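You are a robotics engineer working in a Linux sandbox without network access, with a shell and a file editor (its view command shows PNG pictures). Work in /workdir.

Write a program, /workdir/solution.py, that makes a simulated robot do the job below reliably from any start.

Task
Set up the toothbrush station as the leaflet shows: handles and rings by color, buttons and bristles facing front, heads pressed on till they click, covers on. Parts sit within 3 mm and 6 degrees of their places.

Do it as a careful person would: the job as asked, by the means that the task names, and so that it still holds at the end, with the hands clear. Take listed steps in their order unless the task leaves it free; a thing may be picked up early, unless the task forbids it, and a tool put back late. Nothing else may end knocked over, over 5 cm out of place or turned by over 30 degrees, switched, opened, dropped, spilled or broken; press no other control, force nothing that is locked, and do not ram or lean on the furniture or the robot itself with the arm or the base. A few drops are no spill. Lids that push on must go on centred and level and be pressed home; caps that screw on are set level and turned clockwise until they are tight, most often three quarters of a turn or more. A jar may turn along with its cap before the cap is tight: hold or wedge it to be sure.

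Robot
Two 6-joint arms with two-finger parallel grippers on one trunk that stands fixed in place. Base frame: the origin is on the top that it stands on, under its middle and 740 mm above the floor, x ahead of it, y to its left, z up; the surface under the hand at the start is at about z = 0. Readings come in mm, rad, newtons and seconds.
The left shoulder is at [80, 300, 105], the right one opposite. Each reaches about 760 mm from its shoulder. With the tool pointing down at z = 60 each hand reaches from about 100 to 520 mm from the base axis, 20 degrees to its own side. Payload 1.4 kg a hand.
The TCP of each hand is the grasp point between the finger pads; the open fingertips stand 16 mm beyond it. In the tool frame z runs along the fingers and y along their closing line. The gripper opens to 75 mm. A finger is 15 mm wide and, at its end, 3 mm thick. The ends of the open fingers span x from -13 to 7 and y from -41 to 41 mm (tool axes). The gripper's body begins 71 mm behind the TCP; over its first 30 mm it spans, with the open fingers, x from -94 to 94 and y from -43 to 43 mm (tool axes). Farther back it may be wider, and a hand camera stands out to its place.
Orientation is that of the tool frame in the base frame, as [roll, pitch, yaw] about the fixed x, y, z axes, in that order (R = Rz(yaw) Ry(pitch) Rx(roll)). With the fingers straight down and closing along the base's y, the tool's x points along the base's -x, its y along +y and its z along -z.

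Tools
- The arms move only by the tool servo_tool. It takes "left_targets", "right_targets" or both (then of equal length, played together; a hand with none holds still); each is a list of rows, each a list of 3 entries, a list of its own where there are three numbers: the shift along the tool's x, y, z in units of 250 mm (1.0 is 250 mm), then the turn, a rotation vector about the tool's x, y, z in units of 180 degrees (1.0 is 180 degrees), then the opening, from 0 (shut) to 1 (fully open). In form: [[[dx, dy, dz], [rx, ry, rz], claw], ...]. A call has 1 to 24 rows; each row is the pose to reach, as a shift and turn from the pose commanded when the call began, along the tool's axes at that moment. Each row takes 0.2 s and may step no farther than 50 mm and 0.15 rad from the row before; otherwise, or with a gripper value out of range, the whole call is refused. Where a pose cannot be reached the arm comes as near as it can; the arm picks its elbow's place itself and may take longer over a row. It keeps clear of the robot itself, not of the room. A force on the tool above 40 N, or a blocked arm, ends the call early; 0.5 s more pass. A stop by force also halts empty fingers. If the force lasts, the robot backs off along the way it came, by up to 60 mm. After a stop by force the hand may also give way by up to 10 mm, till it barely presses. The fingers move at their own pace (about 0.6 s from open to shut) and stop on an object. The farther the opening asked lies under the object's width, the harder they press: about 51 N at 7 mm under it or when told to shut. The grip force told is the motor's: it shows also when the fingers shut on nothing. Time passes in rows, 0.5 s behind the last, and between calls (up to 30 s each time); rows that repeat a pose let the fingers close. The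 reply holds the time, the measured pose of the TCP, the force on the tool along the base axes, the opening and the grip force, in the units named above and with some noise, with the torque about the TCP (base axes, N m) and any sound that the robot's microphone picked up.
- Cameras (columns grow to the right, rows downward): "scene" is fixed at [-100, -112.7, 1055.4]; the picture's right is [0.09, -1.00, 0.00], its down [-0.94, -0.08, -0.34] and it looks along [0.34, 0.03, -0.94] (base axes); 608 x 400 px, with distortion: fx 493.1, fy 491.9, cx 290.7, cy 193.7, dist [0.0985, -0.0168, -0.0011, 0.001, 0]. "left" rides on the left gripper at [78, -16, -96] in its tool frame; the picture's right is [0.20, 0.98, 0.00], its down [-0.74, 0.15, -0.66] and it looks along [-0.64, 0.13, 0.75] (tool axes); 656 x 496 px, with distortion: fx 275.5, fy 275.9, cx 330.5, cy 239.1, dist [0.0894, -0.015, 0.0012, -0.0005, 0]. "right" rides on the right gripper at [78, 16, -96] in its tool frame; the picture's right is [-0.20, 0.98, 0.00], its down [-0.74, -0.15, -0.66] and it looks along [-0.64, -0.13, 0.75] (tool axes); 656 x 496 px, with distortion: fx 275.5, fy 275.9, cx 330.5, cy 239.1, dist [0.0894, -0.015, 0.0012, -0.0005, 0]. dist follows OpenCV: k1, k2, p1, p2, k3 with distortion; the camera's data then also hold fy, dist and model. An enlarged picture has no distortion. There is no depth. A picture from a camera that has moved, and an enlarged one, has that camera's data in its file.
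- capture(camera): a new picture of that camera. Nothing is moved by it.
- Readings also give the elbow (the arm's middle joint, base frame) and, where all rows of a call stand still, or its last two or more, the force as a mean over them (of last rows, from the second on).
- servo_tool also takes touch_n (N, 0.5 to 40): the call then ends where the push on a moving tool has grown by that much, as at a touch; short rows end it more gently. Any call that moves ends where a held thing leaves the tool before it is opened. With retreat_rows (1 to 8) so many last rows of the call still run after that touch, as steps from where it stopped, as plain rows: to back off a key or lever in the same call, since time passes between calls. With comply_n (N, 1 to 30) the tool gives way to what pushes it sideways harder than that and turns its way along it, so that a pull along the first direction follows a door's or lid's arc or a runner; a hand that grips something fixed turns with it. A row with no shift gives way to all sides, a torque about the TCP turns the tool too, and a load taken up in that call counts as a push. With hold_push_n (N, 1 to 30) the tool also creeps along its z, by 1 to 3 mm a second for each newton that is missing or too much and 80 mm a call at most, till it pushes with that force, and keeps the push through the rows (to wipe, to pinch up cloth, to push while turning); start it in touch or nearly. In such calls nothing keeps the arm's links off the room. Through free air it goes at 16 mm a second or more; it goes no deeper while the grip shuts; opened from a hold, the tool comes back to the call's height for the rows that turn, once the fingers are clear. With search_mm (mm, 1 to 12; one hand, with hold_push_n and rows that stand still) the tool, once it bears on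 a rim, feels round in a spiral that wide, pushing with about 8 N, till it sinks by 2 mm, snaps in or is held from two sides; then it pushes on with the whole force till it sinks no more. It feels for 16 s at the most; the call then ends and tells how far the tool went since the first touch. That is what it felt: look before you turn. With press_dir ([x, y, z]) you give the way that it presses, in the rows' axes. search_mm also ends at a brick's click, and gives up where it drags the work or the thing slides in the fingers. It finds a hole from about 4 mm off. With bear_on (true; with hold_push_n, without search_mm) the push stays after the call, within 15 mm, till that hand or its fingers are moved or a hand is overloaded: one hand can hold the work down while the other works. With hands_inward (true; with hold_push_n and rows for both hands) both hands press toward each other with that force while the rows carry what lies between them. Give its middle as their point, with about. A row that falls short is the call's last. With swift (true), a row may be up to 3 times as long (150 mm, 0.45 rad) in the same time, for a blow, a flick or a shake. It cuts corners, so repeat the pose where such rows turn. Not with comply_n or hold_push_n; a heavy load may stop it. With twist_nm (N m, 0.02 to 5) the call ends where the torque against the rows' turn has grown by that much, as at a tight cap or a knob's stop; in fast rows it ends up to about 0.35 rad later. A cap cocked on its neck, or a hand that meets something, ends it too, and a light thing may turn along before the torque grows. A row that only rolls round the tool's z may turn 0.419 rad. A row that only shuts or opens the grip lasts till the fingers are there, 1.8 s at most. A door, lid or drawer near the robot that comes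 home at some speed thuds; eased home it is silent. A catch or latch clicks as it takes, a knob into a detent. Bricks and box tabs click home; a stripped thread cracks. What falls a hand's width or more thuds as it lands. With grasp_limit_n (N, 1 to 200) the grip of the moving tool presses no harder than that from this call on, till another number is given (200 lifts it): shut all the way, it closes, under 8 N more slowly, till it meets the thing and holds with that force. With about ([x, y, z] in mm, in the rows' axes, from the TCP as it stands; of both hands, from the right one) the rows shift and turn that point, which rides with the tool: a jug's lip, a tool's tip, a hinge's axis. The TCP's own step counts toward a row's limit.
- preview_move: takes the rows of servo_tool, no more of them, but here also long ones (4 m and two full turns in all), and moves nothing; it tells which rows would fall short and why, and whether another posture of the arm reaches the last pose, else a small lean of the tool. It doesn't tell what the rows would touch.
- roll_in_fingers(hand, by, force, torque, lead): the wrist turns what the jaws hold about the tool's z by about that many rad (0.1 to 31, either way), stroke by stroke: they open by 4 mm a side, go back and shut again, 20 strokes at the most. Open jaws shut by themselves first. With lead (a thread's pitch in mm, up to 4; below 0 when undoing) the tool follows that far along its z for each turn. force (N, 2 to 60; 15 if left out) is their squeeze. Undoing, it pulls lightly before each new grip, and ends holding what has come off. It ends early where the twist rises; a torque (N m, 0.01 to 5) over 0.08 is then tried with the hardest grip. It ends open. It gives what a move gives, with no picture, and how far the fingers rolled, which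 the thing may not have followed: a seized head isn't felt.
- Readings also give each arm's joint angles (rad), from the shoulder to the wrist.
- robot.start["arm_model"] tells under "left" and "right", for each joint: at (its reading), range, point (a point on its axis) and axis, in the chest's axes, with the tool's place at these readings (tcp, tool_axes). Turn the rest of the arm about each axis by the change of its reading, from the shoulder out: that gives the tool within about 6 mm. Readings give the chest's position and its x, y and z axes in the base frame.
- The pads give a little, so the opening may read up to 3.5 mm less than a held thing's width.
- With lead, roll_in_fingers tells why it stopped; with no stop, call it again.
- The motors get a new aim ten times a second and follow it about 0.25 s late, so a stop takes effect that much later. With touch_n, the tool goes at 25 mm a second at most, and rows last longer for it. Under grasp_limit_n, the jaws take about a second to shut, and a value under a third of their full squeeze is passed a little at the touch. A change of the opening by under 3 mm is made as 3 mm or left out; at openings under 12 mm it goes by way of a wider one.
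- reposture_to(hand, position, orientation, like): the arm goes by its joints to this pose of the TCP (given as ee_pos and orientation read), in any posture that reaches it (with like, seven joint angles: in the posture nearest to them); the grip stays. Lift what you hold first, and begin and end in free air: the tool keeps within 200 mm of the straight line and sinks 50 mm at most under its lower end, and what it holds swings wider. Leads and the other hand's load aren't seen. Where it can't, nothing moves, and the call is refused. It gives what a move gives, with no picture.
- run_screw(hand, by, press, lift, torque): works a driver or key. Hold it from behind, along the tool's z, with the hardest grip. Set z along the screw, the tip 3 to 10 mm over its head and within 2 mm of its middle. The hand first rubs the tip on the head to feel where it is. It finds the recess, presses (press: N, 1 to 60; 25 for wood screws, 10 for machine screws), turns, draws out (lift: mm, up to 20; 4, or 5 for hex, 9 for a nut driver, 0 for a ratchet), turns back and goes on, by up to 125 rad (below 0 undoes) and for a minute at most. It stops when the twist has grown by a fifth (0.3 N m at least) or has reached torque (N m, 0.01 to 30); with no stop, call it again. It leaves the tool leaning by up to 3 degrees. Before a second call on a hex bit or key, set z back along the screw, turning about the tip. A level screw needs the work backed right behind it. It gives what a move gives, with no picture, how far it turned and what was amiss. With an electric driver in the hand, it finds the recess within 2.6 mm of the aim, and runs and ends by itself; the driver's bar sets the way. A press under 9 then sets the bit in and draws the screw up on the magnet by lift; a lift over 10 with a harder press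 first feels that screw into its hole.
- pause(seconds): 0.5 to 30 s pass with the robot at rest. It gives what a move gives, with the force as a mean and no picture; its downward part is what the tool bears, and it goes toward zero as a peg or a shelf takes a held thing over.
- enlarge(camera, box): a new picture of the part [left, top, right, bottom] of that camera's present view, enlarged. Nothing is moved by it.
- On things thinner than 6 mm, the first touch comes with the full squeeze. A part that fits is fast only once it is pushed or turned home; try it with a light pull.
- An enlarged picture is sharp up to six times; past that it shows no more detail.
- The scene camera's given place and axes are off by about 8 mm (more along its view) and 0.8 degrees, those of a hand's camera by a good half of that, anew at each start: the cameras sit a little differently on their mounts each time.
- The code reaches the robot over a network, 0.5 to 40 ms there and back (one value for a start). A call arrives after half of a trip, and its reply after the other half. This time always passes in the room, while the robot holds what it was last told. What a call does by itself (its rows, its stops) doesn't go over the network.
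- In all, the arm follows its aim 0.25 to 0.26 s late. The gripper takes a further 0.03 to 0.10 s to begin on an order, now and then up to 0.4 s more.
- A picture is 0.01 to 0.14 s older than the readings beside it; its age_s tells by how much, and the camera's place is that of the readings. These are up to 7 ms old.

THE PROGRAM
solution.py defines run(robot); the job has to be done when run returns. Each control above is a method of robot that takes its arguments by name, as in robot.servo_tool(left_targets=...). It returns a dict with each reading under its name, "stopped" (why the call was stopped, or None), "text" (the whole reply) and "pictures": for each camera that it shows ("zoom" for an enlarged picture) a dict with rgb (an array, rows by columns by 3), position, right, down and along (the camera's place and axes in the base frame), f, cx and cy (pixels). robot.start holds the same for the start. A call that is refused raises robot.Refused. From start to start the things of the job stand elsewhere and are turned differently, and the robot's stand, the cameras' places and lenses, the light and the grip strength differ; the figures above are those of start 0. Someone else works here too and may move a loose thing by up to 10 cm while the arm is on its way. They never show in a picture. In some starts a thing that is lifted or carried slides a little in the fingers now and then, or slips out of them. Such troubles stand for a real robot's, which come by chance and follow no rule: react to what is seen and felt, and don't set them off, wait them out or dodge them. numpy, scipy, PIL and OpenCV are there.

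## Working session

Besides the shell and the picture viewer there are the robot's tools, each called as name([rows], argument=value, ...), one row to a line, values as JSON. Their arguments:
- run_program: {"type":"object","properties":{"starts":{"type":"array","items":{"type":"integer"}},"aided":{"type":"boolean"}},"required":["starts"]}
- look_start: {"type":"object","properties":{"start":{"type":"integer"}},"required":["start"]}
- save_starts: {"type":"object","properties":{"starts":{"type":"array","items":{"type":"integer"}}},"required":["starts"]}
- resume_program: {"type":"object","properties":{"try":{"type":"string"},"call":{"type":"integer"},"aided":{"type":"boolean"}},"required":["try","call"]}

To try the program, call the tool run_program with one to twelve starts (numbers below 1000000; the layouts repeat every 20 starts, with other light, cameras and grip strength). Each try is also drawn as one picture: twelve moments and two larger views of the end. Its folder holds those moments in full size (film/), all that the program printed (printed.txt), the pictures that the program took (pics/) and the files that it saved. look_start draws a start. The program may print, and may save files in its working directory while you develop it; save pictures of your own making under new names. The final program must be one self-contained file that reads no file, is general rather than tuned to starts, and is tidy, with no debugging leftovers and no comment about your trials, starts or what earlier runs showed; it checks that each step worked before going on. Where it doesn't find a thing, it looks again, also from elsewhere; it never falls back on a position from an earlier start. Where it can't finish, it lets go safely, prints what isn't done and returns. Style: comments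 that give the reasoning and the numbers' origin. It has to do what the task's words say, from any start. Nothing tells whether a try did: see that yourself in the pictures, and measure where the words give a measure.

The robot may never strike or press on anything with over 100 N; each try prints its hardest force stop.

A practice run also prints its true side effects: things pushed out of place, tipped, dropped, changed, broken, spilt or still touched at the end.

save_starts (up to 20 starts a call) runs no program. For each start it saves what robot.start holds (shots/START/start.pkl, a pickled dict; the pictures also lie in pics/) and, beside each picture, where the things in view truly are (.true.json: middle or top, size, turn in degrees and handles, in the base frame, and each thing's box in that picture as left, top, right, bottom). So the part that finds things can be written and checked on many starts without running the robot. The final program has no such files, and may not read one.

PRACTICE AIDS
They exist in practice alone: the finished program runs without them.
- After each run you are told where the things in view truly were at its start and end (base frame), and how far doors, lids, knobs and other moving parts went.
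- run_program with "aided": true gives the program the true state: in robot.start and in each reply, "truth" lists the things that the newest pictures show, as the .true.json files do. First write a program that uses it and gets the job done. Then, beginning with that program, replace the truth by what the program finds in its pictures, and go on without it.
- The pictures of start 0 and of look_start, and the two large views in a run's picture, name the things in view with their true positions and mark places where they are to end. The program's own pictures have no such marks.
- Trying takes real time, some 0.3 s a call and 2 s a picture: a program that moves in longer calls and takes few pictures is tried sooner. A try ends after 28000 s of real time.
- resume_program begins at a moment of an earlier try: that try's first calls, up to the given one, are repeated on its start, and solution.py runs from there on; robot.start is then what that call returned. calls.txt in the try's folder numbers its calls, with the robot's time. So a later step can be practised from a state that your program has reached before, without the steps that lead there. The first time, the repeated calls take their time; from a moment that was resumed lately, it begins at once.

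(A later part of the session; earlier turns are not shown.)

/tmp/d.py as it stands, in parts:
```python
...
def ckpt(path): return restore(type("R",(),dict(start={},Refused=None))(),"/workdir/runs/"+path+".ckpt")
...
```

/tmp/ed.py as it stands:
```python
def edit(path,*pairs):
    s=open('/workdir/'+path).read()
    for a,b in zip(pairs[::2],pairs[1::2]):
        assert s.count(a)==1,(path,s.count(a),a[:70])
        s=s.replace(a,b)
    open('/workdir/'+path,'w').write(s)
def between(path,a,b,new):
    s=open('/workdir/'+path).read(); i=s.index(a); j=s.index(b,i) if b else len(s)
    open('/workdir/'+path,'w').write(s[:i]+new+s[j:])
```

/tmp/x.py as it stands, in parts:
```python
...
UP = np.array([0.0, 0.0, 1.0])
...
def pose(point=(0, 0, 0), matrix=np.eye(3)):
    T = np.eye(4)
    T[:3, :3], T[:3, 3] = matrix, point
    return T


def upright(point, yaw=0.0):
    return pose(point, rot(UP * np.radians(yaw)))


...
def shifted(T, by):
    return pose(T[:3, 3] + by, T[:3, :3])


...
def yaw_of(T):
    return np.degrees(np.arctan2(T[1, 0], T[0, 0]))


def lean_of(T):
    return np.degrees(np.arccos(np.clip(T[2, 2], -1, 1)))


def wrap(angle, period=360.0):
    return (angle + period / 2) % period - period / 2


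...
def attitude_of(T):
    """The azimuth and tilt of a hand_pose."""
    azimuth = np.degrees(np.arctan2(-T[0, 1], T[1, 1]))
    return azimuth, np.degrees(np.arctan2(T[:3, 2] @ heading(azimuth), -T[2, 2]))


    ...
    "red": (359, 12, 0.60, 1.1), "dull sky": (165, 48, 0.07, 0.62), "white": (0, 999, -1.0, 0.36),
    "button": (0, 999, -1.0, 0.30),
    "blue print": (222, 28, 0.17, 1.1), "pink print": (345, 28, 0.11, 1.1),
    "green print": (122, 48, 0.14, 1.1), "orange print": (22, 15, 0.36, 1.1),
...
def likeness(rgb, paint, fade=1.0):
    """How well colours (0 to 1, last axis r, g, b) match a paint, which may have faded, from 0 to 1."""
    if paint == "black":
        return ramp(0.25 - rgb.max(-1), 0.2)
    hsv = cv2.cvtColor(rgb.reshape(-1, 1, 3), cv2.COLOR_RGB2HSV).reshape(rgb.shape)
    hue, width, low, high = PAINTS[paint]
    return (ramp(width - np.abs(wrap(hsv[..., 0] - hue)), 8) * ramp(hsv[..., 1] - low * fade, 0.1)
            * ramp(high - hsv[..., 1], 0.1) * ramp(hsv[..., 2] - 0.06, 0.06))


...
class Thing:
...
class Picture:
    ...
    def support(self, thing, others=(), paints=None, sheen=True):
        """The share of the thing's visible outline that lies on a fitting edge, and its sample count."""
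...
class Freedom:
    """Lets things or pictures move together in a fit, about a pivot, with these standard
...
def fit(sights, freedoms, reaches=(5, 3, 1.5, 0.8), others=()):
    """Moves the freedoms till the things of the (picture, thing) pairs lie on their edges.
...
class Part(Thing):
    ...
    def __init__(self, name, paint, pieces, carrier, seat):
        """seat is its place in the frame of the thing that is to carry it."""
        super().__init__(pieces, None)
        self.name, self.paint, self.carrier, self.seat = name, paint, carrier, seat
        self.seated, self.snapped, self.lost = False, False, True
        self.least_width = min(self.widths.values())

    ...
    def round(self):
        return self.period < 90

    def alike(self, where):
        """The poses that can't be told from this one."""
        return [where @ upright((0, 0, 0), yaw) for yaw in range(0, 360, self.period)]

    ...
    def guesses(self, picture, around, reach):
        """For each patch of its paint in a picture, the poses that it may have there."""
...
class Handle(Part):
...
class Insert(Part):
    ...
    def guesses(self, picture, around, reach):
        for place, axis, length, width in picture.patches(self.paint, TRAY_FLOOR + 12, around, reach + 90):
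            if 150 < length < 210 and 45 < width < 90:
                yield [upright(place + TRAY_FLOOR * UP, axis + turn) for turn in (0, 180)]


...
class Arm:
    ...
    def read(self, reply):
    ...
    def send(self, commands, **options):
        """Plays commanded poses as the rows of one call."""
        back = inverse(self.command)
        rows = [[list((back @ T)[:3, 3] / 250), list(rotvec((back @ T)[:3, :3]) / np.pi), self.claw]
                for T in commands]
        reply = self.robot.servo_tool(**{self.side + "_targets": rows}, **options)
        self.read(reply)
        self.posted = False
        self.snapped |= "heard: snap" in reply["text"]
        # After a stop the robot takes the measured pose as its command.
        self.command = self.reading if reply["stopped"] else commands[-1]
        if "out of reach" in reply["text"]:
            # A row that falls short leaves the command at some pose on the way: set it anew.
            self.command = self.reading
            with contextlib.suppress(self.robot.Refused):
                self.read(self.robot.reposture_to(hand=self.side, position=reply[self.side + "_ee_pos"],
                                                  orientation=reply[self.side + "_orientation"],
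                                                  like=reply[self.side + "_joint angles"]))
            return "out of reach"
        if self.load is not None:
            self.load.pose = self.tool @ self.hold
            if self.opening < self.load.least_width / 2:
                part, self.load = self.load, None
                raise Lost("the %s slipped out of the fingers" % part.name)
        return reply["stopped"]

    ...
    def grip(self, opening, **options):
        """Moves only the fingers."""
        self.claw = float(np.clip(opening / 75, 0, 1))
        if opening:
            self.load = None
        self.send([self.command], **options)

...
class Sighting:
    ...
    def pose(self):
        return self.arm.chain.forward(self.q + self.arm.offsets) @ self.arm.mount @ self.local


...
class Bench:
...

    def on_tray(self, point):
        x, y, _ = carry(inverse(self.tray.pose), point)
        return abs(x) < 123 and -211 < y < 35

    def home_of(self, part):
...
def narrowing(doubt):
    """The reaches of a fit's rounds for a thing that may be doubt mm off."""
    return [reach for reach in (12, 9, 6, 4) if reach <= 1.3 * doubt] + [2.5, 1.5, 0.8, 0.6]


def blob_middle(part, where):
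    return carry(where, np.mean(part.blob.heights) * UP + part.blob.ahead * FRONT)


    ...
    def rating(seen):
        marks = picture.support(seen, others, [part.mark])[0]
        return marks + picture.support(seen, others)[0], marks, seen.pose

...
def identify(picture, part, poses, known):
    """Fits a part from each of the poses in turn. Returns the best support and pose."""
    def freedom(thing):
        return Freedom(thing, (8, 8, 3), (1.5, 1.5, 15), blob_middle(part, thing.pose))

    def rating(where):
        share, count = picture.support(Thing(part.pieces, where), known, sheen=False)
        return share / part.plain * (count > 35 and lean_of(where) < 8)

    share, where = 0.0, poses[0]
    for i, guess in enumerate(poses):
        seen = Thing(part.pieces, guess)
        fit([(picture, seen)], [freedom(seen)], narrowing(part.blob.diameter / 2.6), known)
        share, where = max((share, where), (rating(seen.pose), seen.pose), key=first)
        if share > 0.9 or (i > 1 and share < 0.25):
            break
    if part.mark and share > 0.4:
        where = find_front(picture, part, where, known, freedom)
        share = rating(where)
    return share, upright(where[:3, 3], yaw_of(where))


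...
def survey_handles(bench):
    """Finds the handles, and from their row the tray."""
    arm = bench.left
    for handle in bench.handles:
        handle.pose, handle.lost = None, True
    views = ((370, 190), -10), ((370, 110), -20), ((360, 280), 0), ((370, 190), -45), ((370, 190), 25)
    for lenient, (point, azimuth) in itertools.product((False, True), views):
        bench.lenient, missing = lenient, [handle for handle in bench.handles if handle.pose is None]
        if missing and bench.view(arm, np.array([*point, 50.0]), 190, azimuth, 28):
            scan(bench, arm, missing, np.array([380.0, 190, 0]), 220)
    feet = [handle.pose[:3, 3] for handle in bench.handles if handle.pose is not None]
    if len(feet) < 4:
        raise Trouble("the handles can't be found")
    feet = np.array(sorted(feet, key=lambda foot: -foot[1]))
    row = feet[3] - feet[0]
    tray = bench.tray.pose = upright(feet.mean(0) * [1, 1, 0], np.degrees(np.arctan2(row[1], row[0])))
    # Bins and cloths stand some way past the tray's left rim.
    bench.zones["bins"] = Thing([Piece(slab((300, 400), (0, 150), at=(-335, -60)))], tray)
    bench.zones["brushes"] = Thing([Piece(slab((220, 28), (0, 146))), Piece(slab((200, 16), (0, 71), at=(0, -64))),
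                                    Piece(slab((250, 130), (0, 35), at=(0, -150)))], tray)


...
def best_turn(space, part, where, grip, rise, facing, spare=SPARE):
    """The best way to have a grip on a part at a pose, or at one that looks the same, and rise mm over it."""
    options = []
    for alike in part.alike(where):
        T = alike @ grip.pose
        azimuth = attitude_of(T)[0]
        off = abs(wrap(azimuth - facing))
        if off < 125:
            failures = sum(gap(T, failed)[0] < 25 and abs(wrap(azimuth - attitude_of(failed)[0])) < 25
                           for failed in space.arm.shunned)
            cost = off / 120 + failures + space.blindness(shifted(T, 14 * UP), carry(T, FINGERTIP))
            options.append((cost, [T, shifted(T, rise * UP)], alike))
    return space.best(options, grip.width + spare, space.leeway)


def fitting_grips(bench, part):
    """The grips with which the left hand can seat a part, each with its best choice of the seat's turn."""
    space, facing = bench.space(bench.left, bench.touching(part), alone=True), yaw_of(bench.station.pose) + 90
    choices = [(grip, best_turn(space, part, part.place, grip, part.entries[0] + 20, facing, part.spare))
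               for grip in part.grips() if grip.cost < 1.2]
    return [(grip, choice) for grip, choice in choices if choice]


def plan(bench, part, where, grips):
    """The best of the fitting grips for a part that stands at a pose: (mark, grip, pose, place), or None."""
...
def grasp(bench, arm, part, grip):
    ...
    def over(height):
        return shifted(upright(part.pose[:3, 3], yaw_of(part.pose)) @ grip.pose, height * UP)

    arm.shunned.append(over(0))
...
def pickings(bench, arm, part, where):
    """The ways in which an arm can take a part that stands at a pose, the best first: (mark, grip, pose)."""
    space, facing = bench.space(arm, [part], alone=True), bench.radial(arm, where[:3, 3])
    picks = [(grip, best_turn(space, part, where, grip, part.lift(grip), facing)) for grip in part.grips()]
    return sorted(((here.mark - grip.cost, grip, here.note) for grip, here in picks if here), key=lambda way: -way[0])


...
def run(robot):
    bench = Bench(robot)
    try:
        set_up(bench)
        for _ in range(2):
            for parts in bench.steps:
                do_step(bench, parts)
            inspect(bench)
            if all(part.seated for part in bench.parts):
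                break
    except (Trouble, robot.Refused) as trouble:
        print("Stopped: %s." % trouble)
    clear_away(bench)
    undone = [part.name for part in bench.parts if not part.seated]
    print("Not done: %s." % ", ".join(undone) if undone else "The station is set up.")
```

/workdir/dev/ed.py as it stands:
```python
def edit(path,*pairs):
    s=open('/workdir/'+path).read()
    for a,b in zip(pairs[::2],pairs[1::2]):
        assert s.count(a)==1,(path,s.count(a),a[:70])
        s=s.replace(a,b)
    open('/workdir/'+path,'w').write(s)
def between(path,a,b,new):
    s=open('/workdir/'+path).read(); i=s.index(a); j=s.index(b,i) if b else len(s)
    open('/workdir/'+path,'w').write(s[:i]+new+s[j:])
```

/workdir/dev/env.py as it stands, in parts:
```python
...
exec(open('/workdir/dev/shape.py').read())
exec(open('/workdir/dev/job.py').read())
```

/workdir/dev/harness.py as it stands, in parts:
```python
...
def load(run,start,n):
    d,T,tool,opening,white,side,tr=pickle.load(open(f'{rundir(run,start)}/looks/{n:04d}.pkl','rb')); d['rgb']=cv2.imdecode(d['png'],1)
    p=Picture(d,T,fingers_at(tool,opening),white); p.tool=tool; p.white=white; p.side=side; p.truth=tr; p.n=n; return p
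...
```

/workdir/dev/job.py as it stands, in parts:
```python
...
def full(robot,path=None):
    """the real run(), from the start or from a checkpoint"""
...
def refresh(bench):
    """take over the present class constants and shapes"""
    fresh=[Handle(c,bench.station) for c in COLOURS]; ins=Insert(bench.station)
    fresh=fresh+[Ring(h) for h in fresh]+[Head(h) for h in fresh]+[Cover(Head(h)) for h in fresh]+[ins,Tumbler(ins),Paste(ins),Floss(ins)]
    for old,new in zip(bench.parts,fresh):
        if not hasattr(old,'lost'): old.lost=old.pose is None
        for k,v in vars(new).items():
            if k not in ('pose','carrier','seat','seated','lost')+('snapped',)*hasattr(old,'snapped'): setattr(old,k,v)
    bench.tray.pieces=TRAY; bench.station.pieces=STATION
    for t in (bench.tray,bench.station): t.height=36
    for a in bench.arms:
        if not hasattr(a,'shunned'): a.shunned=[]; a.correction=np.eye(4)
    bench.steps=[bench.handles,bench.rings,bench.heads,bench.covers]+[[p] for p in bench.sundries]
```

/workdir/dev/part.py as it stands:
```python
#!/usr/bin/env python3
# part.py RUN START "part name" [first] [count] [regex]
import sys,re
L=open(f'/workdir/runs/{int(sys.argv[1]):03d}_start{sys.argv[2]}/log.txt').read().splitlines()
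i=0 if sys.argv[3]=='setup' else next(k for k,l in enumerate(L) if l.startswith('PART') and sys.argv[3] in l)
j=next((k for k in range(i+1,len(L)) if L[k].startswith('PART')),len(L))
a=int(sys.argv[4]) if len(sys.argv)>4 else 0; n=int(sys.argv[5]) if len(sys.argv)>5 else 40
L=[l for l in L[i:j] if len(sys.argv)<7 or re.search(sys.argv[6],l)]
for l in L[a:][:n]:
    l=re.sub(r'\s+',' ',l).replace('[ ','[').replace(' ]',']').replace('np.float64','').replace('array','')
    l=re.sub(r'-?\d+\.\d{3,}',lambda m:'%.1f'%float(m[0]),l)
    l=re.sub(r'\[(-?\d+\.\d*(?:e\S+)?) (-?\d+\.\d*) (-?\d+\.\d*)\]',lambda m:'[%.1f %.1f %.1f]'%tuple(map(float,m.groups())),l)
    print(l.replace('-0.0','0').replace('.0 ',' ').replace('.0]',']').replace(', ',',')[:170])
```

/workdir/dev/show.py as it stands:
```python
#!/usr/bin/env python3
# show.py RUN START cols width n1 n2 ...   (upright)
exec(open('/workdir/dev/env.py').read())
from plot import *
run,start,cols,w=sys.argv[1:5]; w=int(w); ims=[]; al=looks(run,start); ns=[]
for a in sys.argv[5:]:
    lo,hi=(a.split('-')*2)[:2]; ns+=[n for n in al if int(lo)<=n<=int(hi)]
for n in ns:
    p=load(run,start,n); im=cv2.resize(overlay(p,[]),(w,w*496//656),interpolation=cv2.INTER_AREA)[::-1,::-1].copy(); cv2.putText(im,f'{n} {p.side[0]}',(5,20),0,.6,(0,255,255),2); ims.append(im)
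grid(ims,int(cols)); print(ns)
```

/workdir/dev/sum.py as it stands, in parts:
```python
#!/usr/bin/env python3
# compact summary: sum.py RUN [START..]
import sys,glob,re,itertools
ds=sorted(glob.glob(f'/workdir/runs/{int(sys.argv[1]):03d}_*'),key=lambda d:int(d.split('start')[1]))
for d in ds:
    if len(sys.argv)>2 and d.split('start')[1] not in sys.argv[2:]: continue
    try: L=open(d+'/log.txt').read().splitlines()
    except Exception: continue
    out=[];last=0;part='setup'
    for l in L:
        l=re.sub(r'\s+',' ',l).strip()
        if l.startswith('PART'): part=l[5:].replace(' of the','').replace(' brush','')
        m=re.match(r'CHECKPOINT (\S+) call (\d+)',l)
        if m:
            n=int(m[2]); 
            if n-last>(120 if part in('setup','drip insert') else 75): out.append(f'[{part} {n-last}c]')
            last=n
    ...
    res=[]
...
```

```bash
cd /workdir && cat > /tmp/e1.py <<'EOF'
exec(open('/workdir/dev/ed.py').read())
edit('src/g_bench.py','''    def on_tray(self, point):
        x, y, _ =''','''    def on_tray(self, point):
        if self.tray.pose is None:
            return False
        x, y, _ =''')
edit('src/h_station.py','''    for lenient, (point, azimuth) in itertools.product((False, True), views):
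''','''    # Till the tray is known, its collars hide a sixth of their outlines unawares.
    for lenient, (point, azimuth) in itertools.product((bench.tray.pose is None, True), views):
''')
edit('src/b_vision.py','''    "button": (0, 999, -1.0, 0.30),
''','''    "pale": (0, 999, -1.0, 0.30), "tan": (28, 20, 0.2, 0.46),
''','''    hsv = cv2.cvtColor(rgb.reshape''','''    if paint == "button":  # white, but tan where only the table lights it
        return np.maximum(likeness(rgb, "pale"), likeness(rgb, "tan"))
    hsv = cv2.cvtColor(rgb.reshape''')
edit('src/a_geom.py','''def wrap(angle''','''def standing(T):
    """A measured pose without its lean, unless that is too great to be an error."""
    return T if lean_of(T) > 8 else upright(T[:3, 3], yaw_of(T))


def wrap(angle''')
edit('src/d_arm.py','''                part, self.load = self.load, None
''','''                part, self.load = self.load, None
                part.dropped = True
''')
edit('src/c_tparts.py','''        self.seated, self.snapped, self.lost = False, False, True
''','''        self.seated, self.snapped, self.dropped, self.lost = False, False, False, True
''')
edit('src/g_find.py','''    def rating(where):
        share, count = picture.support(Thing(part.pieces, where), known, sheen=False)
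        return share / part.plain * (count > 35 and lean_of(where) < 8)
''','''    def rating(where, lean=8):
        share, count = picture.support(Thing(part.pieces, where), known, sheen=False)
        return share / part.plain * (count > 35 and lean_of(where) < lean)
''','''    return share, upright(where[:3, 3], yaw_of(where))
''','''    # What has been dropped may have come to lean on something. So free a fit has to be clearly better.
    for guess in poses[:2] * (part.dropped and share < 0.8):
        seen = Thing(part.pieces, shifted(guess, 5 * UP))
        for _ in range(2):
            fit([(picture, seen)], [Freedom(seen, 15, 12, blob_middle(part, seen.pose))], narrowing(12), known)
        share, where = max((share, where), (rating(seen.pose, 40) - 0.25, seen.pose), key=first)
    return share, standing(where)
''')
edit('src/i_moves.py','''        return shifted(upright(part.pose[:3, 3], yaw_of(part.pose)) @ grip.pose, height * UP)
''','''        return standing(part.pose) @ pose(height * UP) @ grip.pose
''','''[T, shifted(T, rise * UP)], alike))''','''[T, shifted(T, rise * alike[:3, 2])], alike))''')
edit('src/j_job.py','''    except (Trouble, robot.Refused) as trouble:
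        print("Stopped: %s." % trouble)
''','''    except Exception as trouble:  # whatever has gone wrong, the hands still have to be cleared
        print("Stopped: %s." % trouble)
        log('STOPPED',traceback.format_exc())
''')
edit('dev/job.py',"('pose','carrier','seat','seated','lost')+('snapped',)*hasattr(old,'snapped')","('pose','carrier','seat','seated','lost')+('snapped',)*hasattr(old,'snapped')+('dropped',)*hasattr(old,'dropped')")
EOF
python3 /tmp/e1.py && python3 dev/build.py /tmp/x.py && grep CHECKPOINT runs/039_start105/log.txt | tail -4 | cut -c1-60
cat > /tmp/l2.py <<'EOF'
exec(open('/workdir/dev/env.py').read())
from plot import *
import re
def log(*a): print(*a)
# button check over all pink-handle scans
bad=0;tot=0
for d in sorted(glob.glob('runs/03[79]_start*')):
    run,s=int(d[5:8]),d.split('start')[1]
    for l in open(d+'/log.txt'):
        m=re.match(r'\s+scan (\w+) handle \[(.*?)\] ([\d.]+) \(array\(\[(.*?)\]\), (-?\d+)\) (\d+)',l)
        if m and float(m[3])>0.5 and m[1] in ('pink','orange') and (float(m[3])<0.8):
            p=load(run,s,int(m[6])); h=Handle(m[1],None); place=np.r_[[float(v) for v in m[2].split()],0]
            toward=np.degrees(np.arctan2(*(place-p.eye)[1::-1]))-90
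            poses=[upright(place+4*UP,toward+t) for t in sorted(range(-150,181,30),key=abs)[:7]]
            sh,T=identify(p,h,poses,[]); print(run,s,m[1],m[3],m[5],'->',round(sh,2),round(yaw_of(T)),round(p.support(Thing(h.pieces,T),[],['button'])[0],2),end=' | ')
print()
B=ckpt('039_start105/p16f'); refresh(B); part=B.sundries[0]; part.dropped=True; known=[t for t in B.things if t is not part]
for n in (941,944,947,955):
    p=load(39,105,n); c=load(39,105,n+1)
    for poses in part.guesses(p,part.pose[:3,3]*[1,1,0],170):
        sh,T=identify(c,part,poses,known); print(n,round(sh,2),T[:3,3],yaw_of(T),lean_of(T))
part.pose=T; part.lost=False
g=fitting_grips(B,part); ch=plan(B,part,part.pose,g); print(ch and (ch[0],attitude_of(ch[1].pose)))
for a in B.arms: print(a.side,[(round(m,1),np.round(attitude_of(gr.pose))) for m,gr,_ in pickings(B,a,part,part.pose)[:4]])
EOF
python3 /tmp/l2.py
```

```text
2502 lines; too long: []
unused globals []
CHECKPOINT p15 call 890 clock None {'servo_tool': (497, 1899
CHECKPOINT p16f call 999 clock None {'servo_tool': (554, 212
CHECKPOINT p16f call 1079 clock None {'servo_tool': (582, 22
CHECKPOINT p16f call 1159 clock None {'servo_tool': (610, 23
37 70 pink 0.72 -92 -> 0.73 -92 0.21 | 37 70 orange 0.7 -92 -> 0.7 -92 0.29 | 37 70 pink 0.78 -92 -> 0.72 -92 0.29 | 37 70 orange 0.78 -93 -> 0.7 -92 0.25 | 37 74 pink 0.68 -90 -> 0.68 -90 0.78 | 37 74 orange 0.69 -91 -> 0.8 -93 0.92 | 37 76 pink 0.75 -162 -> 0.8 -90 0.39 | 37 82 orange 0.74 -89 -> 0.74 -89 0.9 | 37 85 orange 0.79 -88 -> 0.8 -88 0.29 | 37 88 pink 0.67 16 -> 0.8 -88 0.3 | 37 91 pink 0.74 -93 -> 0.74 -93 0.14 | 37 91 orange 0.75 -94 -> 0.74 -92 0.19 | 37 91 pink 0.77 -93 -> 0.8 -93 0.19 | 37 93 orange 0.78 -91 -> 0.78 -91 0.2 | 37 93 orange 0.79 -91 -> 0.75 -91 0.2 | 39 100 pink 0.76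 -90 -> 0.78 -90 0.25 | 39 100 orange 0.75 -88 -> 0.76 -90 0.29 | 39 103 pink 0.68 -90 -> 0.69 -90 0.92 | 39 103 orange 0.7 -90 -> 0.69 -90 0.92 | 39 103 pink 0.75 -89 -> 0.66 -89 0.65 | 39 103 orange 0.76 -90 -> 0.69 -90 0.52 | 39 105 pink 0.75 -87 -> 0.76 -87 0.3 | 39 105 orange 0.73 -88 -> 0.73 -88 0.32 | 39 108 pink 0.75 -89 -> 0.72 -87 0.09 | 39 108 orange 0.65 -87 -> 0.65 -87 0.35 | 39 109 pink 0.57 15 -> 0.65 -90 0.25 | 39 109 orange 0.62 -89 -> 0.62 -89 0.22 | 39 110 pink 0.78 -92 -> 0.77 -92 0.29 | 39 110 orange 0.57 -91 -> 0.58 -90 0.54 | Traceback (most recent call last):
  File "/tmp/l2.py", line 21, in <module>
    sh,T=identify(c,part,poses,known); print(n,round(sh,2),T[:3,3],yaw_of(T),lean_of(T))
         ~~~~~~~~^^^^^^^^^^^^^^^^^^^^
  File "/workdir/src/g_find.py", line 62, in identify
    for guess in poses[:2] * (part.dropped and share < 0.8):
                 ~~~~~~~~~~^~~~~~~~~~~~~~~~~~~~~~~~~~~~~~~~
TypeError: can't multiply sequence by non-int of type 'numpy.bool'
```

```bash
cd /workdir && cat > /tmp/e2.py <<'EOF'
exec(open('/workdir/dev/ed.py').read())
edit('src/g_find.py','''    for guess in poses[:2] * (part.dropped and share < 0.8):
''','''    for guess in poses[:2] if part.dropped and share < 0.8 else []:
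''')
EOF
python3 /tmp/e2.py; python3 - <<'EOF'
s=open('/tmp/l2.py').read(); a=s.index('# button check'); b=s.index("B=ckpt"); exec(s[:a]+s[b:])
EOF
```

```text
941 0.54 [447.66 127.66  10.78] -126.63412784917733 18.468513393512133
944 0.74 [446.64 122.88   7.39] -125.2203250196406 17.770942762303665
947 0.73 [443.51 129.34   4.54] -125.5490283190108 18.296175643045608
955 0.72 [444.66 122.12   7.25] -125.02886938403678 17.82297386901023
(np.float64(3.6267835004107267), (np.float64(90.0), np.float64(38.0)))
left [(np.float64(1.8), array([90., 34.])), (np.float64(1.7), array([90., 30.])), (np.float64(1.6), array([90., 38.])), (np.float64(1.6), array([90., 26.]))]
right [(np.float64(-1.1), array([180.,  34.])), (np.float64(-1.1), array([180.,  38.]))]
```

```bash
cd /workdir && cat > solution.py <<'EOF'
exec(open('/workdir/dev/env.py').read())
_refresh=refresh
def refresh(bench):
    _refresh(bench); bench.sundries[0].dropped=True
@guarded
def run(robot): full(robot,'/workdir/runs/039_start105/p16f.ckpt')
EOF
tail -3 runs/039_start105/calls.txt
```

```text
1158 1489.2 s capture
1159 1489.3 s enlarge
1160 1493.0 s servo_tool
```

resume_program(try="039_start105", call=1159, aided=true)

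```text
start 105: the program ran to its end; ended at 1933 s after 351 calls; force stops 0; side effects: none; picture: runs/040_start105/film.png
truly, at the start (base frame, mm): toothbrush station middle [306.0, -85.0, 18.0], turned 103.0 degrees; drip insert middle [239.0, -412.0, 12.0], turned -105.0 degrees; rinsing tumbler middle [294.0, -491.0, 40.0], turned 62.0 degrees; travel toothpaste middle [351.0, -370.0, 47.0], turned -105.0 degrees; floss pot middle [334.0, -434.0, 21.0], turned -105.0 degrees; blue brush handle middle [403.0, 210.0, 74.0], turned -90.0 degrees; blue name ring middle [282.0, 270.0, 9.0], turned -90.0 degrees; bristle cover middle [225.0, 330.0, 19.0], turned -90.0 degrees; pink brush handle middle [403.0, 330.0, 74.0], turned -90.0 degrees; pink name ring middle [290.0, 159.0, 9.0], turned -128.0 degrees; bristle cover middle [225.0, 270.0, 19.0], turned -90.0 degrees; green brush handle middle [403.0, 150.0, 74.0], turned -90.0 degrees; green name ring middle [282.0, 330.0, 9.0], turned -90.0 degrees; bristle cover middle [225.0, 210.0, 19.0], turned -90.0 degrees; orange brush handle middle [403.0, 270.0, 74.0], turned -90.0 degrees; orange name ring middle [282.0, 210.0, 9.0], turned -90.0 degrees
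truly, at the end (base frame, mm): toothbrush station middle [225.0, 29.0, 18.0], turned 177.0 degrees; drip insert middle [227.0, 59.0, 20.0], turned 177.0 degrees; rinsing tumbler middle [281.0, 56.0, 52.0], turned 95.0 degrees; travel toothpaste middle [220.0, 61.0, 59.0], turned 175.0 degrees; floss pot middle [167.0, 64.0, 33.0], turned -84.0 degrees; blue brush handle middle [319.0, -14.0, 82.0], turned 176.0 degrees; blue name ring middle [319.0, -14.0, 129.0], turned 160.0 degrees; bristle cover middle [127.0, 0.0, 188.0], turned 177.0 degrees; pink brush handle middle [256.0, -11.0, 82.0], turned 176.0 degrees; pink name ring middle [256.0, -10.0, 129.0], turned 165.0 degrees; bristle cover middle [192.0, -4.0, 188.0], turned 177.0 degrees; green brush handle middle [191.0, -7.0, 82.0], turned 176.0 degrees; green name ring middle [190.0, -6.0, 129.0], turned 162.0 degrees; bristle cover middle [319.0, -11.0, 188.0], turned 177.0 degrees; orange brush handle middle [127.0, -3.0, 82.0], turned 177.0 degrees; orange name ring middle [126.0, -3.0, 129.0], turned -148.0 degrees
The station is set up.
```

```bash
cd /workdir; python3 dev/part.py 040 105 "drip insert" | cut -c1-170 | head -50; python3 dev/sum.py 039 | cut -c1-230; python3 dev/fin.py 039 | cut -c1-220
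```

```text
PART drip insert
 round 1 of 1 [0.3 0.3 -1.2] [0.2 -0.3 0] [] 0 1161
 scan drip insert [440.83 142.12] 0.67 (([444.66,127.85,3.47]),-124) 1162
 round 2 of 2 [0.2 0.7 0.5] [0.1 -0.3 0.1] [] 0.4 1163
 plan 3.55 ((90.0),(38.0)) ((-91.3),(38.0))
 round 1 of 1 [2.6 2.2 -1] [0.4 -0.1 0.1] [] 0.3 1166
 examine drip insert [445.4 127.7 3.4] -125.5 18.1 moved [0.6 -0.2 -0.1] [-0.2 -0.1 -0.1] 0.99 False 1167
 examine drip insert [446 128.6 5.6] -125.2 18.1 moved [0.6 0.9 2.2] [0.1 -0.1 0.3] 0.98 False 1172
 gripped 20.4 [0.7 0 2.3] ((-35.5),(19.7)) 39.6
 examine drip insert [443.2 129.5 45] -124.9 19 moved [-0.3 0.7 -1] [0.3 0.2 0.3] 0.94 False 1178
 post ((1.7),([131.53,-103.74,93.24]),((18.2),(32.0)))
 round 4 of 7 [-1 -1.9 -1.6] [-0.5 -0.1 -0.1] [] 0 1180
 watch [2.1 0.2 0] 0.92 1181
 round 3 of 5 [1.3 -0.3 -5] [0.1 -0.4 0] [] 0 1184
 examine drip insert [216.5 64.4 26.5] 178.2 0.5 moved [0.1 -0.2 -0.1] [-0.1 -0.1 -0.1] 0.91 False 1185
 measure [1.5 1.8 15.1] [-0.3 0.3 -0.5] moved [-0.1 0 0.1] [-0.1 -2.5 0.6] [-0.5 -0.4 -0.6] [[0.91,0.36],[0.53,0.87]] 1186
 measure [-1.6 -3.8 19.9] [-0.3 0 -0.7] moved [-0.1 0.1 0.1] [3 3 5.5] [-0.4 -0.4 -0.6] [[0.92,0.92],[nan,0.88]] 1186
 measure [0.8 1.5 7.4] [0.2 -0.2 0] moved [-0.1 -0.1 0.1] [-0.9 -1.6 0.3] [-0.2 -0.2 -0.3] [[0.89,0.83],[0.93,0.89]] 1192
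 measure [1.4 -0.6 7.4] [-0.2 0 -0.1] moved [0.1 0 -0.1] [-0.3 -0.2 -0.4] [-0.1 -0.2 -0.3] [[0.92,0.85],[0.95,0.9]] 1197
 measure [0.5 -0.6 8.8] [-0.1 0.4 0] moved [0 0 -0.1] [-0.1 -0.1 0.1] [-0.1 -0.1 -0.1] [[0.87,0.83],[0.95,0.9]] 1200
 thread 5 0 0 [0.7 3.4] [-1.4 0.6 0.3]
 measure [0.2 -0.3 4.1] [-0.6 0 0] moved [0.1 0 -0.1] [0.2 -0.4 0.7] [0 -0.1 -0.1] [[0.78,0.8],[0.92,0.9]] 1203
 measure [0.2 -0.2 8] [-0.3 0.5 0] moved [-0.1 -0.1 0] [0 0 -0.6] [0 -0.2 -0.2] [[0.9,0.82],[0.94,0.89]] 1208
 thread 5 0 0 [0.8 3.7] [-1.5 0.3 1.1]
 measure [0.5 -0.5 4] [-0.7 0 0.1] moved [0.1 0 -0.1] [0 -0.2 0.4] [0 0 -0.1] [[0.88,0.82],[0.93,0.9]] 1211
 measure [0.8 -1.4 8.2] [-0.5 0.7 -0.3] moved [-0.1 0 0] [-0.1 0.3 -0.5] [0 -0.1 -0.1] [[0.9,0.84],[0.95,0.9]] 1216
 measure [0.9 -1.3 8.4] [-0.5 0.6 -0.1] moved [0 0 0] [0 0.2 0] [0 -0.1 -0.1] [[0.9,0.84],[0.95,0.9]] 1221
 thread 5 0.7 0 [3.4 3.] [-1.3 1.5 -0.6]
 measure [3 1 3.6] [-0.4 -0.9 -0.3] moved [0.1 0 -0.1] [0.4 -0.6 0.6] [-0.1 0 0] [[0.89,0.89],[0.93,0.91]] 1224
 measure [0.7 -0.8 6.4] [-0.6 0.2 0.1] moved [0 0 0] [-0.2 0.5 -0.6] [0.1 -0.1 -0.1] [[0.91,0.85],[0.95,0.89]] 1229
 measure [0 -0.1 9.3] [-0.2 0.7 0.1] moved [0 0 0.1] [-0.1 0.1 0.1] [0 0 -0.1] [[0.89,0.81],[0.95,0.91]] 1234
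 thread 5 -0.6 0 [0.3 0.6] [0.2 0.1 -1.3]
 press 6 [1.8 -1.3 0.7] [1.3 -2.2 1.6] 20.4 False
 press 11 [2.3 -1.8 -1.2] [0.4 -0.8 8.3] 20.4 False
 measure [0.5 -0.4 -0.1] [0.1 -0.3 0.2] moved [0 0 0] [0.1 0 -0.3] [0 0 0] [[0.9,0.79],[nan,0.89]] 1241
 askew 0.2
 measure [0.4 -0.2 -0.7] [0.4 0 0] moved [0.1 -0.4 -0.5] [-1.8 -0.2 0.2] [0.1 0 0] [[1.0,0.87],[0.98,0.89]] 1246
DONE drip insert None
 TRUTH [('station',225,29,18,177,0),('insert',227,59,20,177,0)]
CHECKPOINT p16 call 1247 clock None {'servo_tool': (49,134),'capture': (5,7),'enlarge': (34,30)} cpu 13
== 039_start100 done 20 calls 1128 | cover orange isn't where it was 733 ; STOP call 911 left stopped in row 6 (left hand): held thing left tool; ; tumbler slipped out fingers 913 ; [tumbler 82c] ; [toothpaste 82c]
== 039_start101 done 20 calls 1255 | gone ['head green brush'] 329 ; gone ['head orange brush'] 438 ; [head blue 76c] ; [tumbler 80c]
== 039_start102 done 20 calls 1232 | gone ['head blue brush'] 263 ; gone ['head orange brush'] 447 ; place cover blue is out reach 742 x2 ; tumbler isn't where it was 997 ; [tumbler 79c]
== 039_start103 done 20 calls 1177 | tumbler slid through fingers 949 ; tumbler isn't where it was 982 ; [tumbler 95c]
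== 039_start104 done 20 calls 1128 | [cover blue 90c]
== 039_start105 done 16 calls 1159 | drip insert slipped out fingers 937 ; drip insert can't be found 959 x3 ; FAILED drip insert drip insert can't be found ; drip insert can't be found 1019 x4 ; FAILED drip insert drip insert can
== 039_start106 done 20 calls 1238 | [setup 161c] ; gone ['head pink brush'] 322 x2 ; gone ['head orange brush'] 424 ; gone ['head green brush', 'head orange brush'] 469 ; gone ['head pink brush', 'head green brush'] 517 ; gone ['
== 039_start107 done 20 calls 1208 | [setup 121c] ; [green ring 91c] ; right arm finds no clear way 840 x2 ; [toothpaste 82c]
== 039_start108 done 0 calls 0 | ValueError: not enough values to unpack (expected 2, got 0)
== 039_start109 done 0 calls 0 | ValueError: not enough values to unpack (expected 2, got 0)
== 039_start110 done 0 calls 0 | ValueError: not enough values to unpack (expected 2, got 0)
== 039_start111 done 20 calls 1257 | cover orange can't be reached from this side 790 ; STOP call 930 right stopped in row 6 (right hand): held thing left too ; tumbler slipped out fingers 932 ; tumbler can't be found 958 ; [tumbl
start100 handle:1/+0/0,1/+3/0,1/+0/0,1/+1/0 cover:0/+1/0,1/-1/0,2/+0/0 insert:1/+0/0 tumbler:1/+0/0 paste:2/-2/0 floss:1/+0/0
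start101 handle:0/-3/0,1/+0/0,0/+0/0,1/+0/0 cover:2/+0/0,1/+0/0,2/+1/0,3/-2/1 insert:2/+0/0 tumbler:1/+0/0 paste:2/-3/0 floss:2/+0/0
start102 handle:1/+0/0,1/-4/0,1/-2/0,1/-1/0 cover:1/-1/0,1/-2/0,1/+0/0 insert:1/+0/0 tumbler:1/+0/0 paste:2/-1/0 floss:0/+0/0
start103 handle:0/+0/0,0/-1/0,0/-1/0,1/+0/0 cover:1/+0/0,2/-2/0,1/+0/0 insert:0/+0/0 tumbler:2/+0/0 paste:2/-2/0 floss:1/+0/0
start104 handle:1/-2/0,1/-1/0,1/-2/0,0/+0/0 cover:2/+0/0,1/+0/0,2/-1/0 insert:1/+0/0 tumbler:1/+0/0 paste:1/-3/0 floss:1/+0/0
start105 handle:0/-1/0,1/-1/0,0/-1/0,1/+0/0 cover:1/+0/0,1/+0/0,1/+0/0 insert: tumbler: paste: floss:
start106 handle:1/+0/0,1/-3/0,1/+0/0,1/+0/0 cover:1/+0/0,1/+0/0,1/+0/0 insert:1/+0/0 tumbler:1/+0/0 paste:1/+0/0 floss:2/+0/0
start107 handle:1/-1/0,1/-2/0,1/-1/0,1/+1/0 cover:1/-1/0,1/+1/0,1/-1/0 insert:1/+0/0 tumbler:1/+0/0 paste:2/-3/0 floss:0/+0/0
start108 handle: cover: insert: tumbler: paste: floss:
start109 handle: cover: insert: tumbler: paste: floss:
start110 handle: cover: insert: tumbler: paste: floss:
start111 handle:1/+0/0,1/-1/0,1/+0/0,1/+0/0 cover:1/+0/0,2/+1/0,1/+0/0 insert:2/+0/0 tumbler:2/+0/0 paste:2/+0/0 floss:1/+0/0
```

```bash
cd /workdir && python3 dev/yawh.py 039 | cut -c1-250; python3 dev/part.py 039 102 "pink handle" | grep -v "round\|post\|watch" | cut -c1-150 | tail -14;  python3 dev/part.py 039 107 "drip insert" | cut -c1-150 | head -24; python3 dev/part.py 039 111 "tumbler" | cut -c1-150 | head -40
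```

```text
039_start100
    pink +0@156(pink handle) +3@512(head pink)
039_start101
    blue +0@136(blue handle) -2@559(head blue)
039_start102
    pink +0@186(pink handle) -3@634(head pink)
039_start103
039_start104
    blue +0@122(blue handle) -2@698(cover blue)
    green +2@193(green handle) -2@570(head green)
039_start105
039_start106
    pink +0@242(pink handle) -2@607(head pink)
039_start107
    pink +0@191(pink handle) -2@770(cover pink)
    green +0@231(green handle) -2@651(head green)
039_start108
039_start109
039_start110
039_start111
 gripped 25 [-0.4 1.2 -0.1] ((1.3),(38.0)) 43.9
 examine pink handle [388 190.9 42.5] -89.2 0.8 moved [0.1 0.8 -0.2] [0.5 -0.1 -0.7] 0.87 False 163
 examine pink handle [238.1 -148.9 57.6] 178.9 0.8 moved [-0.7 -0.2 0.1] [-0.3 0.6 0.3] 0.93 False 170
 measure [3.1 -1.8 45.6] [0.3 -0.6 0.5] moved [0.2 0 -0.1] [-0.1 -0.1 0] [0.9 -0.1 0.4] [[0.92,0.99],[0.86,0.96]] 171
 measure [-0.7 -1.2 26.8] [-0.6 -0.1 0] moved [-0.2 0.1 -0.5] [0.9 -0.1 -0.6] [0.8 0 0] [[0.84,0.9],[0.85,0.95]] 177
 measure [0.4 -0.3 27.1] [-0.5 -0.2 -0.8] moved [0.1 0 -0.2] [-0.4 -0.1 -0.2] [0.3 -0.2 0.2] [[0.85,0.93],[0.86,0.97]] 180
 thread 24 0 0 [0.3 19.] [-0.2 -1.2 0]
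 press 5 [0.5 -2.3 -1.7] [-0.2 -0.4 5] 25 False
 measure [0.5 -0.9 -0.9] [-0.3 -0.5 0.1] moved [0.2 -0.1 0.7] [0.2 -0.5 0.2] [0.5 0 0.2] [[0.88,0.95],[0.95,0.99]] 186
 askew 0.1
 measure [0.1 -0.6 -0.6] [0.2 0 -0.5] moved [0.5 -0.1 0.3] [-0.6 0.1 -0.8] [0.7 -0.5 0.4] [[0.91,0.87],[0.91,0.98]] 191
DONE pink handle None
 TRUTH [('station',216,-113,18,179,0),('handle',247,-151,82,179,0)]
CHECKPOINT p1 call 192 clock None {'servo_tool': (99,361),'capture': (27,42),'enlarge': (66,81)} cpu 52
PART drip insert
 restage right drip insert 6.1 ((90.0),(34.0)) [457 11.2 0] -120.0
 round 4 of 4 [-1 2.2 0.9] [0.4 0.2 0.1] [] 1.6 908
 examine drip insert [240.6 -443.3 4.8] -88.3 0.9 moved [-0.1 -0.1 0.1] [-0.5 0 -0.6] 0.97 False 909
 examine drip insert [240.4 -442.7 5] -88.3 1.2 moved [-0.2 0.6 0.3] [-0.2 0.2 -0.1] 0.95 False 912
 gripped 18.4 [-0.3 0.8 0.1] ((1.8),(34.5)) 37.9
 examine drip insert [239.6 -441.2 42.9] -88.2 1.3 moved [0.6 0.2 -0.2] [0.1 0.5 0.3] 0.89 False 916
 round 0 of 0 [0 0 0] [0 0 0] [] 0 919
 examine drip insert [455.2 9 41.2] -119.7 0.9 moved [0.1 0.1 0.1] [0.2 -0.1 0.1] 0.9 False 920
 plan 3.67 ((90.0),(34.0)) ((-90.1),(34.0))
 round 1 of 1 [0.5 -3.5 4.5] [-0.1 0.1 0] [] 0.3 931
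 examine drip insert [457.7 13 0.1] -119.8 0.3 moved [0 0.1 0.2] [0 -0.2 0.1] 0.98 False 932
 examine drip insert [456.7 12.8 -0.1] -119.8 0.3 moved [-0.9 -0.2 -0.2] [0.3 0.3 0] 0.98 False 936
 gripped 20.4 [0.4 -0.5 -1.1] ((-29.7),(33.9)) 39.6
 examine drip insert [452.7 16.6 31.4] -119.5 2.2 moved [0.3 0.4 1.1] [0.1 0.1 0.3] 0.97 False 941
 examine drip insert [450.2 18.2 34.9] -119.4 3.1 moved [-0.1 0.1 0] [0 0 0.1] 0.97 False 943
 post ((1.7),([136.54,-156.59,93.9]),((19.7),(32.0)))
 round 6 of 8 [-0.4 0.7 -1.3] [-0.3 -0.8 -0.1] [] 0 946
 watch [2.1 -0.5 -0.5] 0.92 947
 round 6 of 7 [-0.6 3.7 1.4] [0.5 -0.2 0.1] [] 0 949
 examine drip insert [215.3 18.2 32.5] -179.7 1.5 moved [0 -0.2 0] [0 0 0.2] 0.97 False 950
 measure [0.2 -5 20.1] [-1.2 -0.1 0.3] moved [-0.1 0 0.1] [1.4 -0.3 -0.3] [-0.3 -0.3 -0.4] [[0.97,0.84],[0.85,0.93]] 951
 measure [0.1 -0.3 7.9] [0.3 0.2 0] moved [0.1 0 -0.1] [-0.2 -0.3 -0.4] [-0.1 -0.2 -0.4] [[0.96,0.8],[0.98,0.92]] 957
 thread 5 0 0 [0.7 0.6] [-1 0.9 -1]
PART tumbler
 restage right tumbler 7.7 ((90.0),(34.0)) [237 109.9 4] -30.0
 round 1 of 1 [-0.2 -1.4 2] [0.3 -0.3 0] [] 0.1 923
 examine tumbler [238.9 -546.4 8] -151.8 0.8 moved [0.1 0.7 0.8] [-0.4 -0.3 -1.9] 1.04 False 924
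 examine tumbler [238.1 -545.8 7.8] -152.9 0.8 moved [-0.8 0.6 -0.2] [0.3 0.6 -1.1] 1.05 False 927
 gripped 47 [0 0.4 1.2] ((-63.1),(33.8)) 65.8
 STOP call 930 right stopped in row 6 (right hand): the held thing left the tool; the commanded pose is now the measured one [238.6 -545 110.4] [0.1 1
 examine tumbler [241.7 -548 22.9] -152.9 1.5 moved [1.5 0 -29.5] [-0.3 -1.3 0] 0.55 True 931
 TROUBLE the tumbler slipped out of the fingers 932
 round 0 of 0 [0 0 0] [0 0 0] [] 0 936
 scan tumbler [276.61 -547.82] 0.17 (([284.99,-551.83,5.32]),-143) 937
 scan tumbler [239.68 -534.39] 0.39 (([245.59,-540.13,5.99]),-145) 938
 round 0 of 0 [0 0 0] [0 0 0] [] 0 940
 scan tumbler [269.89 -541.11] 0.3 (([273.01,-525.98,3.13]),-159) 941
 round 1 of 1 [1.4 -1.5 -0.2] [0.1 0 0] [] 0.2 943
 scan tumbler [269.89 -544.47] 0.31 (([263.95,-540.11,0.86]),-135) 944
 round 0 of 0 [0 0 0] [0 0 0] [] 0 946
 scan tumbler [263.18 -561.25] 0.12 (([260.41,-565.07,4.04]),-152) 947
 round 2 of 2 [1.9 -0.6 1.5] [0.2 0.1 -0.1] [] 0.6 949
 scan tumbler [232.96 -537.75] 0.48 (([250.2 ,-549.45,7.53]),-105) 950
 round 1 of 1 [0.5 -1.1 1] [0 0 0] [] 0.1 952
 scan tumbler [256.46 -534.39] 0.5 (([239.84,-541.52,5.19]),151) 953
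 scan tumbler [206.11 -561.25] 0.18 (([198.64,-572.07,4.15]),134) 954
 round 2 of 2 [2 0.5 1.6] [0.1 0.1 -0.1] [] 0.5 957
 scan tumbler [229.61 -551.18] 0.12 (([224.06,-554.43,1.71]),-83) 958
 TROUBLE the tumbler can't be found 958
 round 1 of 1 [1 -0.4 1.8] [0.1 0 0] [] 0.1 961
 scan tumbler [279.96 -547.82] 0.17 (([287.27,-552.54,5.39]),-143) 962
 scan tumbler [239.68 -534.39] 0.36 (([246.64,-543.18,4.93]),-144) 963
 round 0 of 0 [0 0 0] [0 0 0] [] 0 965
 scan tumbler [269.89 -537.75] 0.31 (([274.57,-527.33,0.05]),-151) 966
 scan tumbler [209.46 -547.82] 0.06 (([202.86,-545.43,3.45]),165) 967
 round 1 of 1 [1.4 -0.7 0.3] [0 0 0] [] 0.1 969
 scan tumbler [269.89 -544.47] 0.27 (([263.56,-539.61,1.93]),-135) 970
 round 0 of 0 [0 0 0] [0 0 0] [] 0 972
 scan tumbler [273.25 -551.18] 0.14 (([270.37,-531.75,-0.31]),-148) 973
 round 2 of 2 [2 -0.1 1] [0.1 0.1 0] [] 0.3 975
 scan tumbler [232.96 -537.75] 0 (([232.96,-537.75,4.]),-122) 976
 round 1 of 1 [0.7 -0.8 1] [0.1 0 0] [] 0.1 978
 scan tumbler [256.46 -534.39] 0.55 (([238.81,-542.99,4.25]),150) 979
```

```bash
cd /workdir && python3 dev/part.py 039 111 "tumbler" 40 22 | cut -c1-150; python3 - <<'EOF'
exec(open('/workdir/dev/env.py').read())
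for n in (924,931,936,953,979):
    p=load(39,111,n); print(n,[ {k:t[k] for k in t if k not in('box','size')} for t in p.truth if 'tumbler' in t['name']])
EOF
python3 dev/show.py 039 111 4 390 931 936 937 938 941 944 950 953
```

```text
 round 1 of 2 [-0.6 0.3 -0.2] [0 -0.1 -0.1] [] 0.6 980
 restage right tumbler 7.7 ((90.0),(34.0)) [237 109.9 4] -30.0
 round 0 of 1 [-7.8 1.1 -4.7] [0.1 -0.1 0] [] 0 983
 examine tumbler [246.9 -538.3 8.6] -151.8 0.4 moved [8.1 4.7 4.3] [-0.3 -0.4 -1.5] 0.57 True 984
 examine tumbler [246 -537.3 8.6] -151.6 0.8 moved [-0.9 1 0.1] [-0.4 0.1 0.2] 0.64 True 989
 gripped 47.5 [0.2 0.4 0.5] ((-61.8),(33.9)) 65.8
 examine tumbler [243.9 -539.9 49.5] -151.8 0.6 moved [-1.2 -3.7 0] [-0.2 0.3 -0.1] 0.76 True 993
 round 1 of 1 [-3.1 -1.8 -2.4] [0 0 -0.1] [] 0 996
 examine tumbler [236.8 105.6 36.4] -30.2 1.1 moved [-0.4 0.9 -2.2] [0.4 0.1 0.1] 0.79 True 997
 plan 3.85 ((90.0),(38.0)) ((-90.3),(38.5))
 round 5 of 6 [4.5 -1.7 1.3] [-0.8 0.7 -0.6] [([2.83,3.51,0.05])] 0 1007
 examine tumbler [249.1 135.5 4.8] -130.8 0.5 moved [10.7 24.2 0.8] [0.2 0.4 4.2] 1.19 True 1008
 examine tumbler [246.7 135.7 3.6] -131.1 1.7 moved [-2.4 0.2 -1.2] [0.6 1.1 -0.3] 1.13 False 1013
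 gripped 47.4 [0.4 0.1 0.5] ((-41.9),(37.8)) 65.8
 examine tumbler [242.5 138.6 41.5] -131.5 2.9 moved [-0.7 -0.5 0.3] [0.2 0.6 -0.1] 1.05 False 1019
 post ((1.55),([204.49,-127.26,154.91]),((54.0),(56.0)))
 round 11 of 14 [-4.1 -2.1 -2.7] [-0.2 0 0.4] [] 0 1022
 watch [1.8 1.6 0.1] 0.87 1023
 round 6 of 8 [0.8 -0.6 0.3] [-0.3 0.9 -0.9] [] 0 1025
 examine tumbler [267.1 -3 48.3] 177.4 2.8 moved [0.2 0.9 0.7] [-0.8 -0.2 0] 1.07 False 1026
 measure [5.6 6 32.2] [1.8 -1.2 -2.2] moved [0 -0.2 -0.1] [-0.4 -0.9 -0.4] [-1.1 -0.1 -0.2] [0 0 0] [[0.83,0.72],[0.96,0.94]] 1027
 measure [-0.5 1.6 13.4] [-0.3 -0.3 -0.1] moved [-0.1 0 0.3] [1.1 -0.9 -0.4] [-0.5 0.1 -0.3] [0 0 0] [[0.77,0.79],[0.98,0.91]] 1033
924 [{'name': 'rinsing tumbler', 'centre': [265.0, -531.0, 40.0], 'yaw': 21.0, 'tilt': 0, 'foot_top_z': [4.0, 76.0]}]
931 [{'name': 'rinsing tumbler', 'centre': [271.0, -530.0, 45.0], 'yaw': 6.0, 'tilt': 14, 'foot_top_z': [3.0, 86.0]}]
936 [{'name': 'rinsing tumbler', 'centre': [271.0, -530.0, 45.0], 'yaw': 6.0, 'tilt': 14, 'foot_top_z': [3.0, 86.0]}]
953 [{'name': 'rinsing tumbler', 'centre': [271.0, -530.0, 45.0], 'yaw': 6.0, 'tilt': 14, 'foot_top_z': [3.0, 86.0]}]
979 [{'name': 'rinsing tumbler', 'centre': [271.0, -530.0, 45.0], 'yaw': 6.0, 'tilt': 14, 'foot_top_z': [3.0, 86.0]}]
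[931, 936, 937, 938, 941, 944, 950, 953]
```

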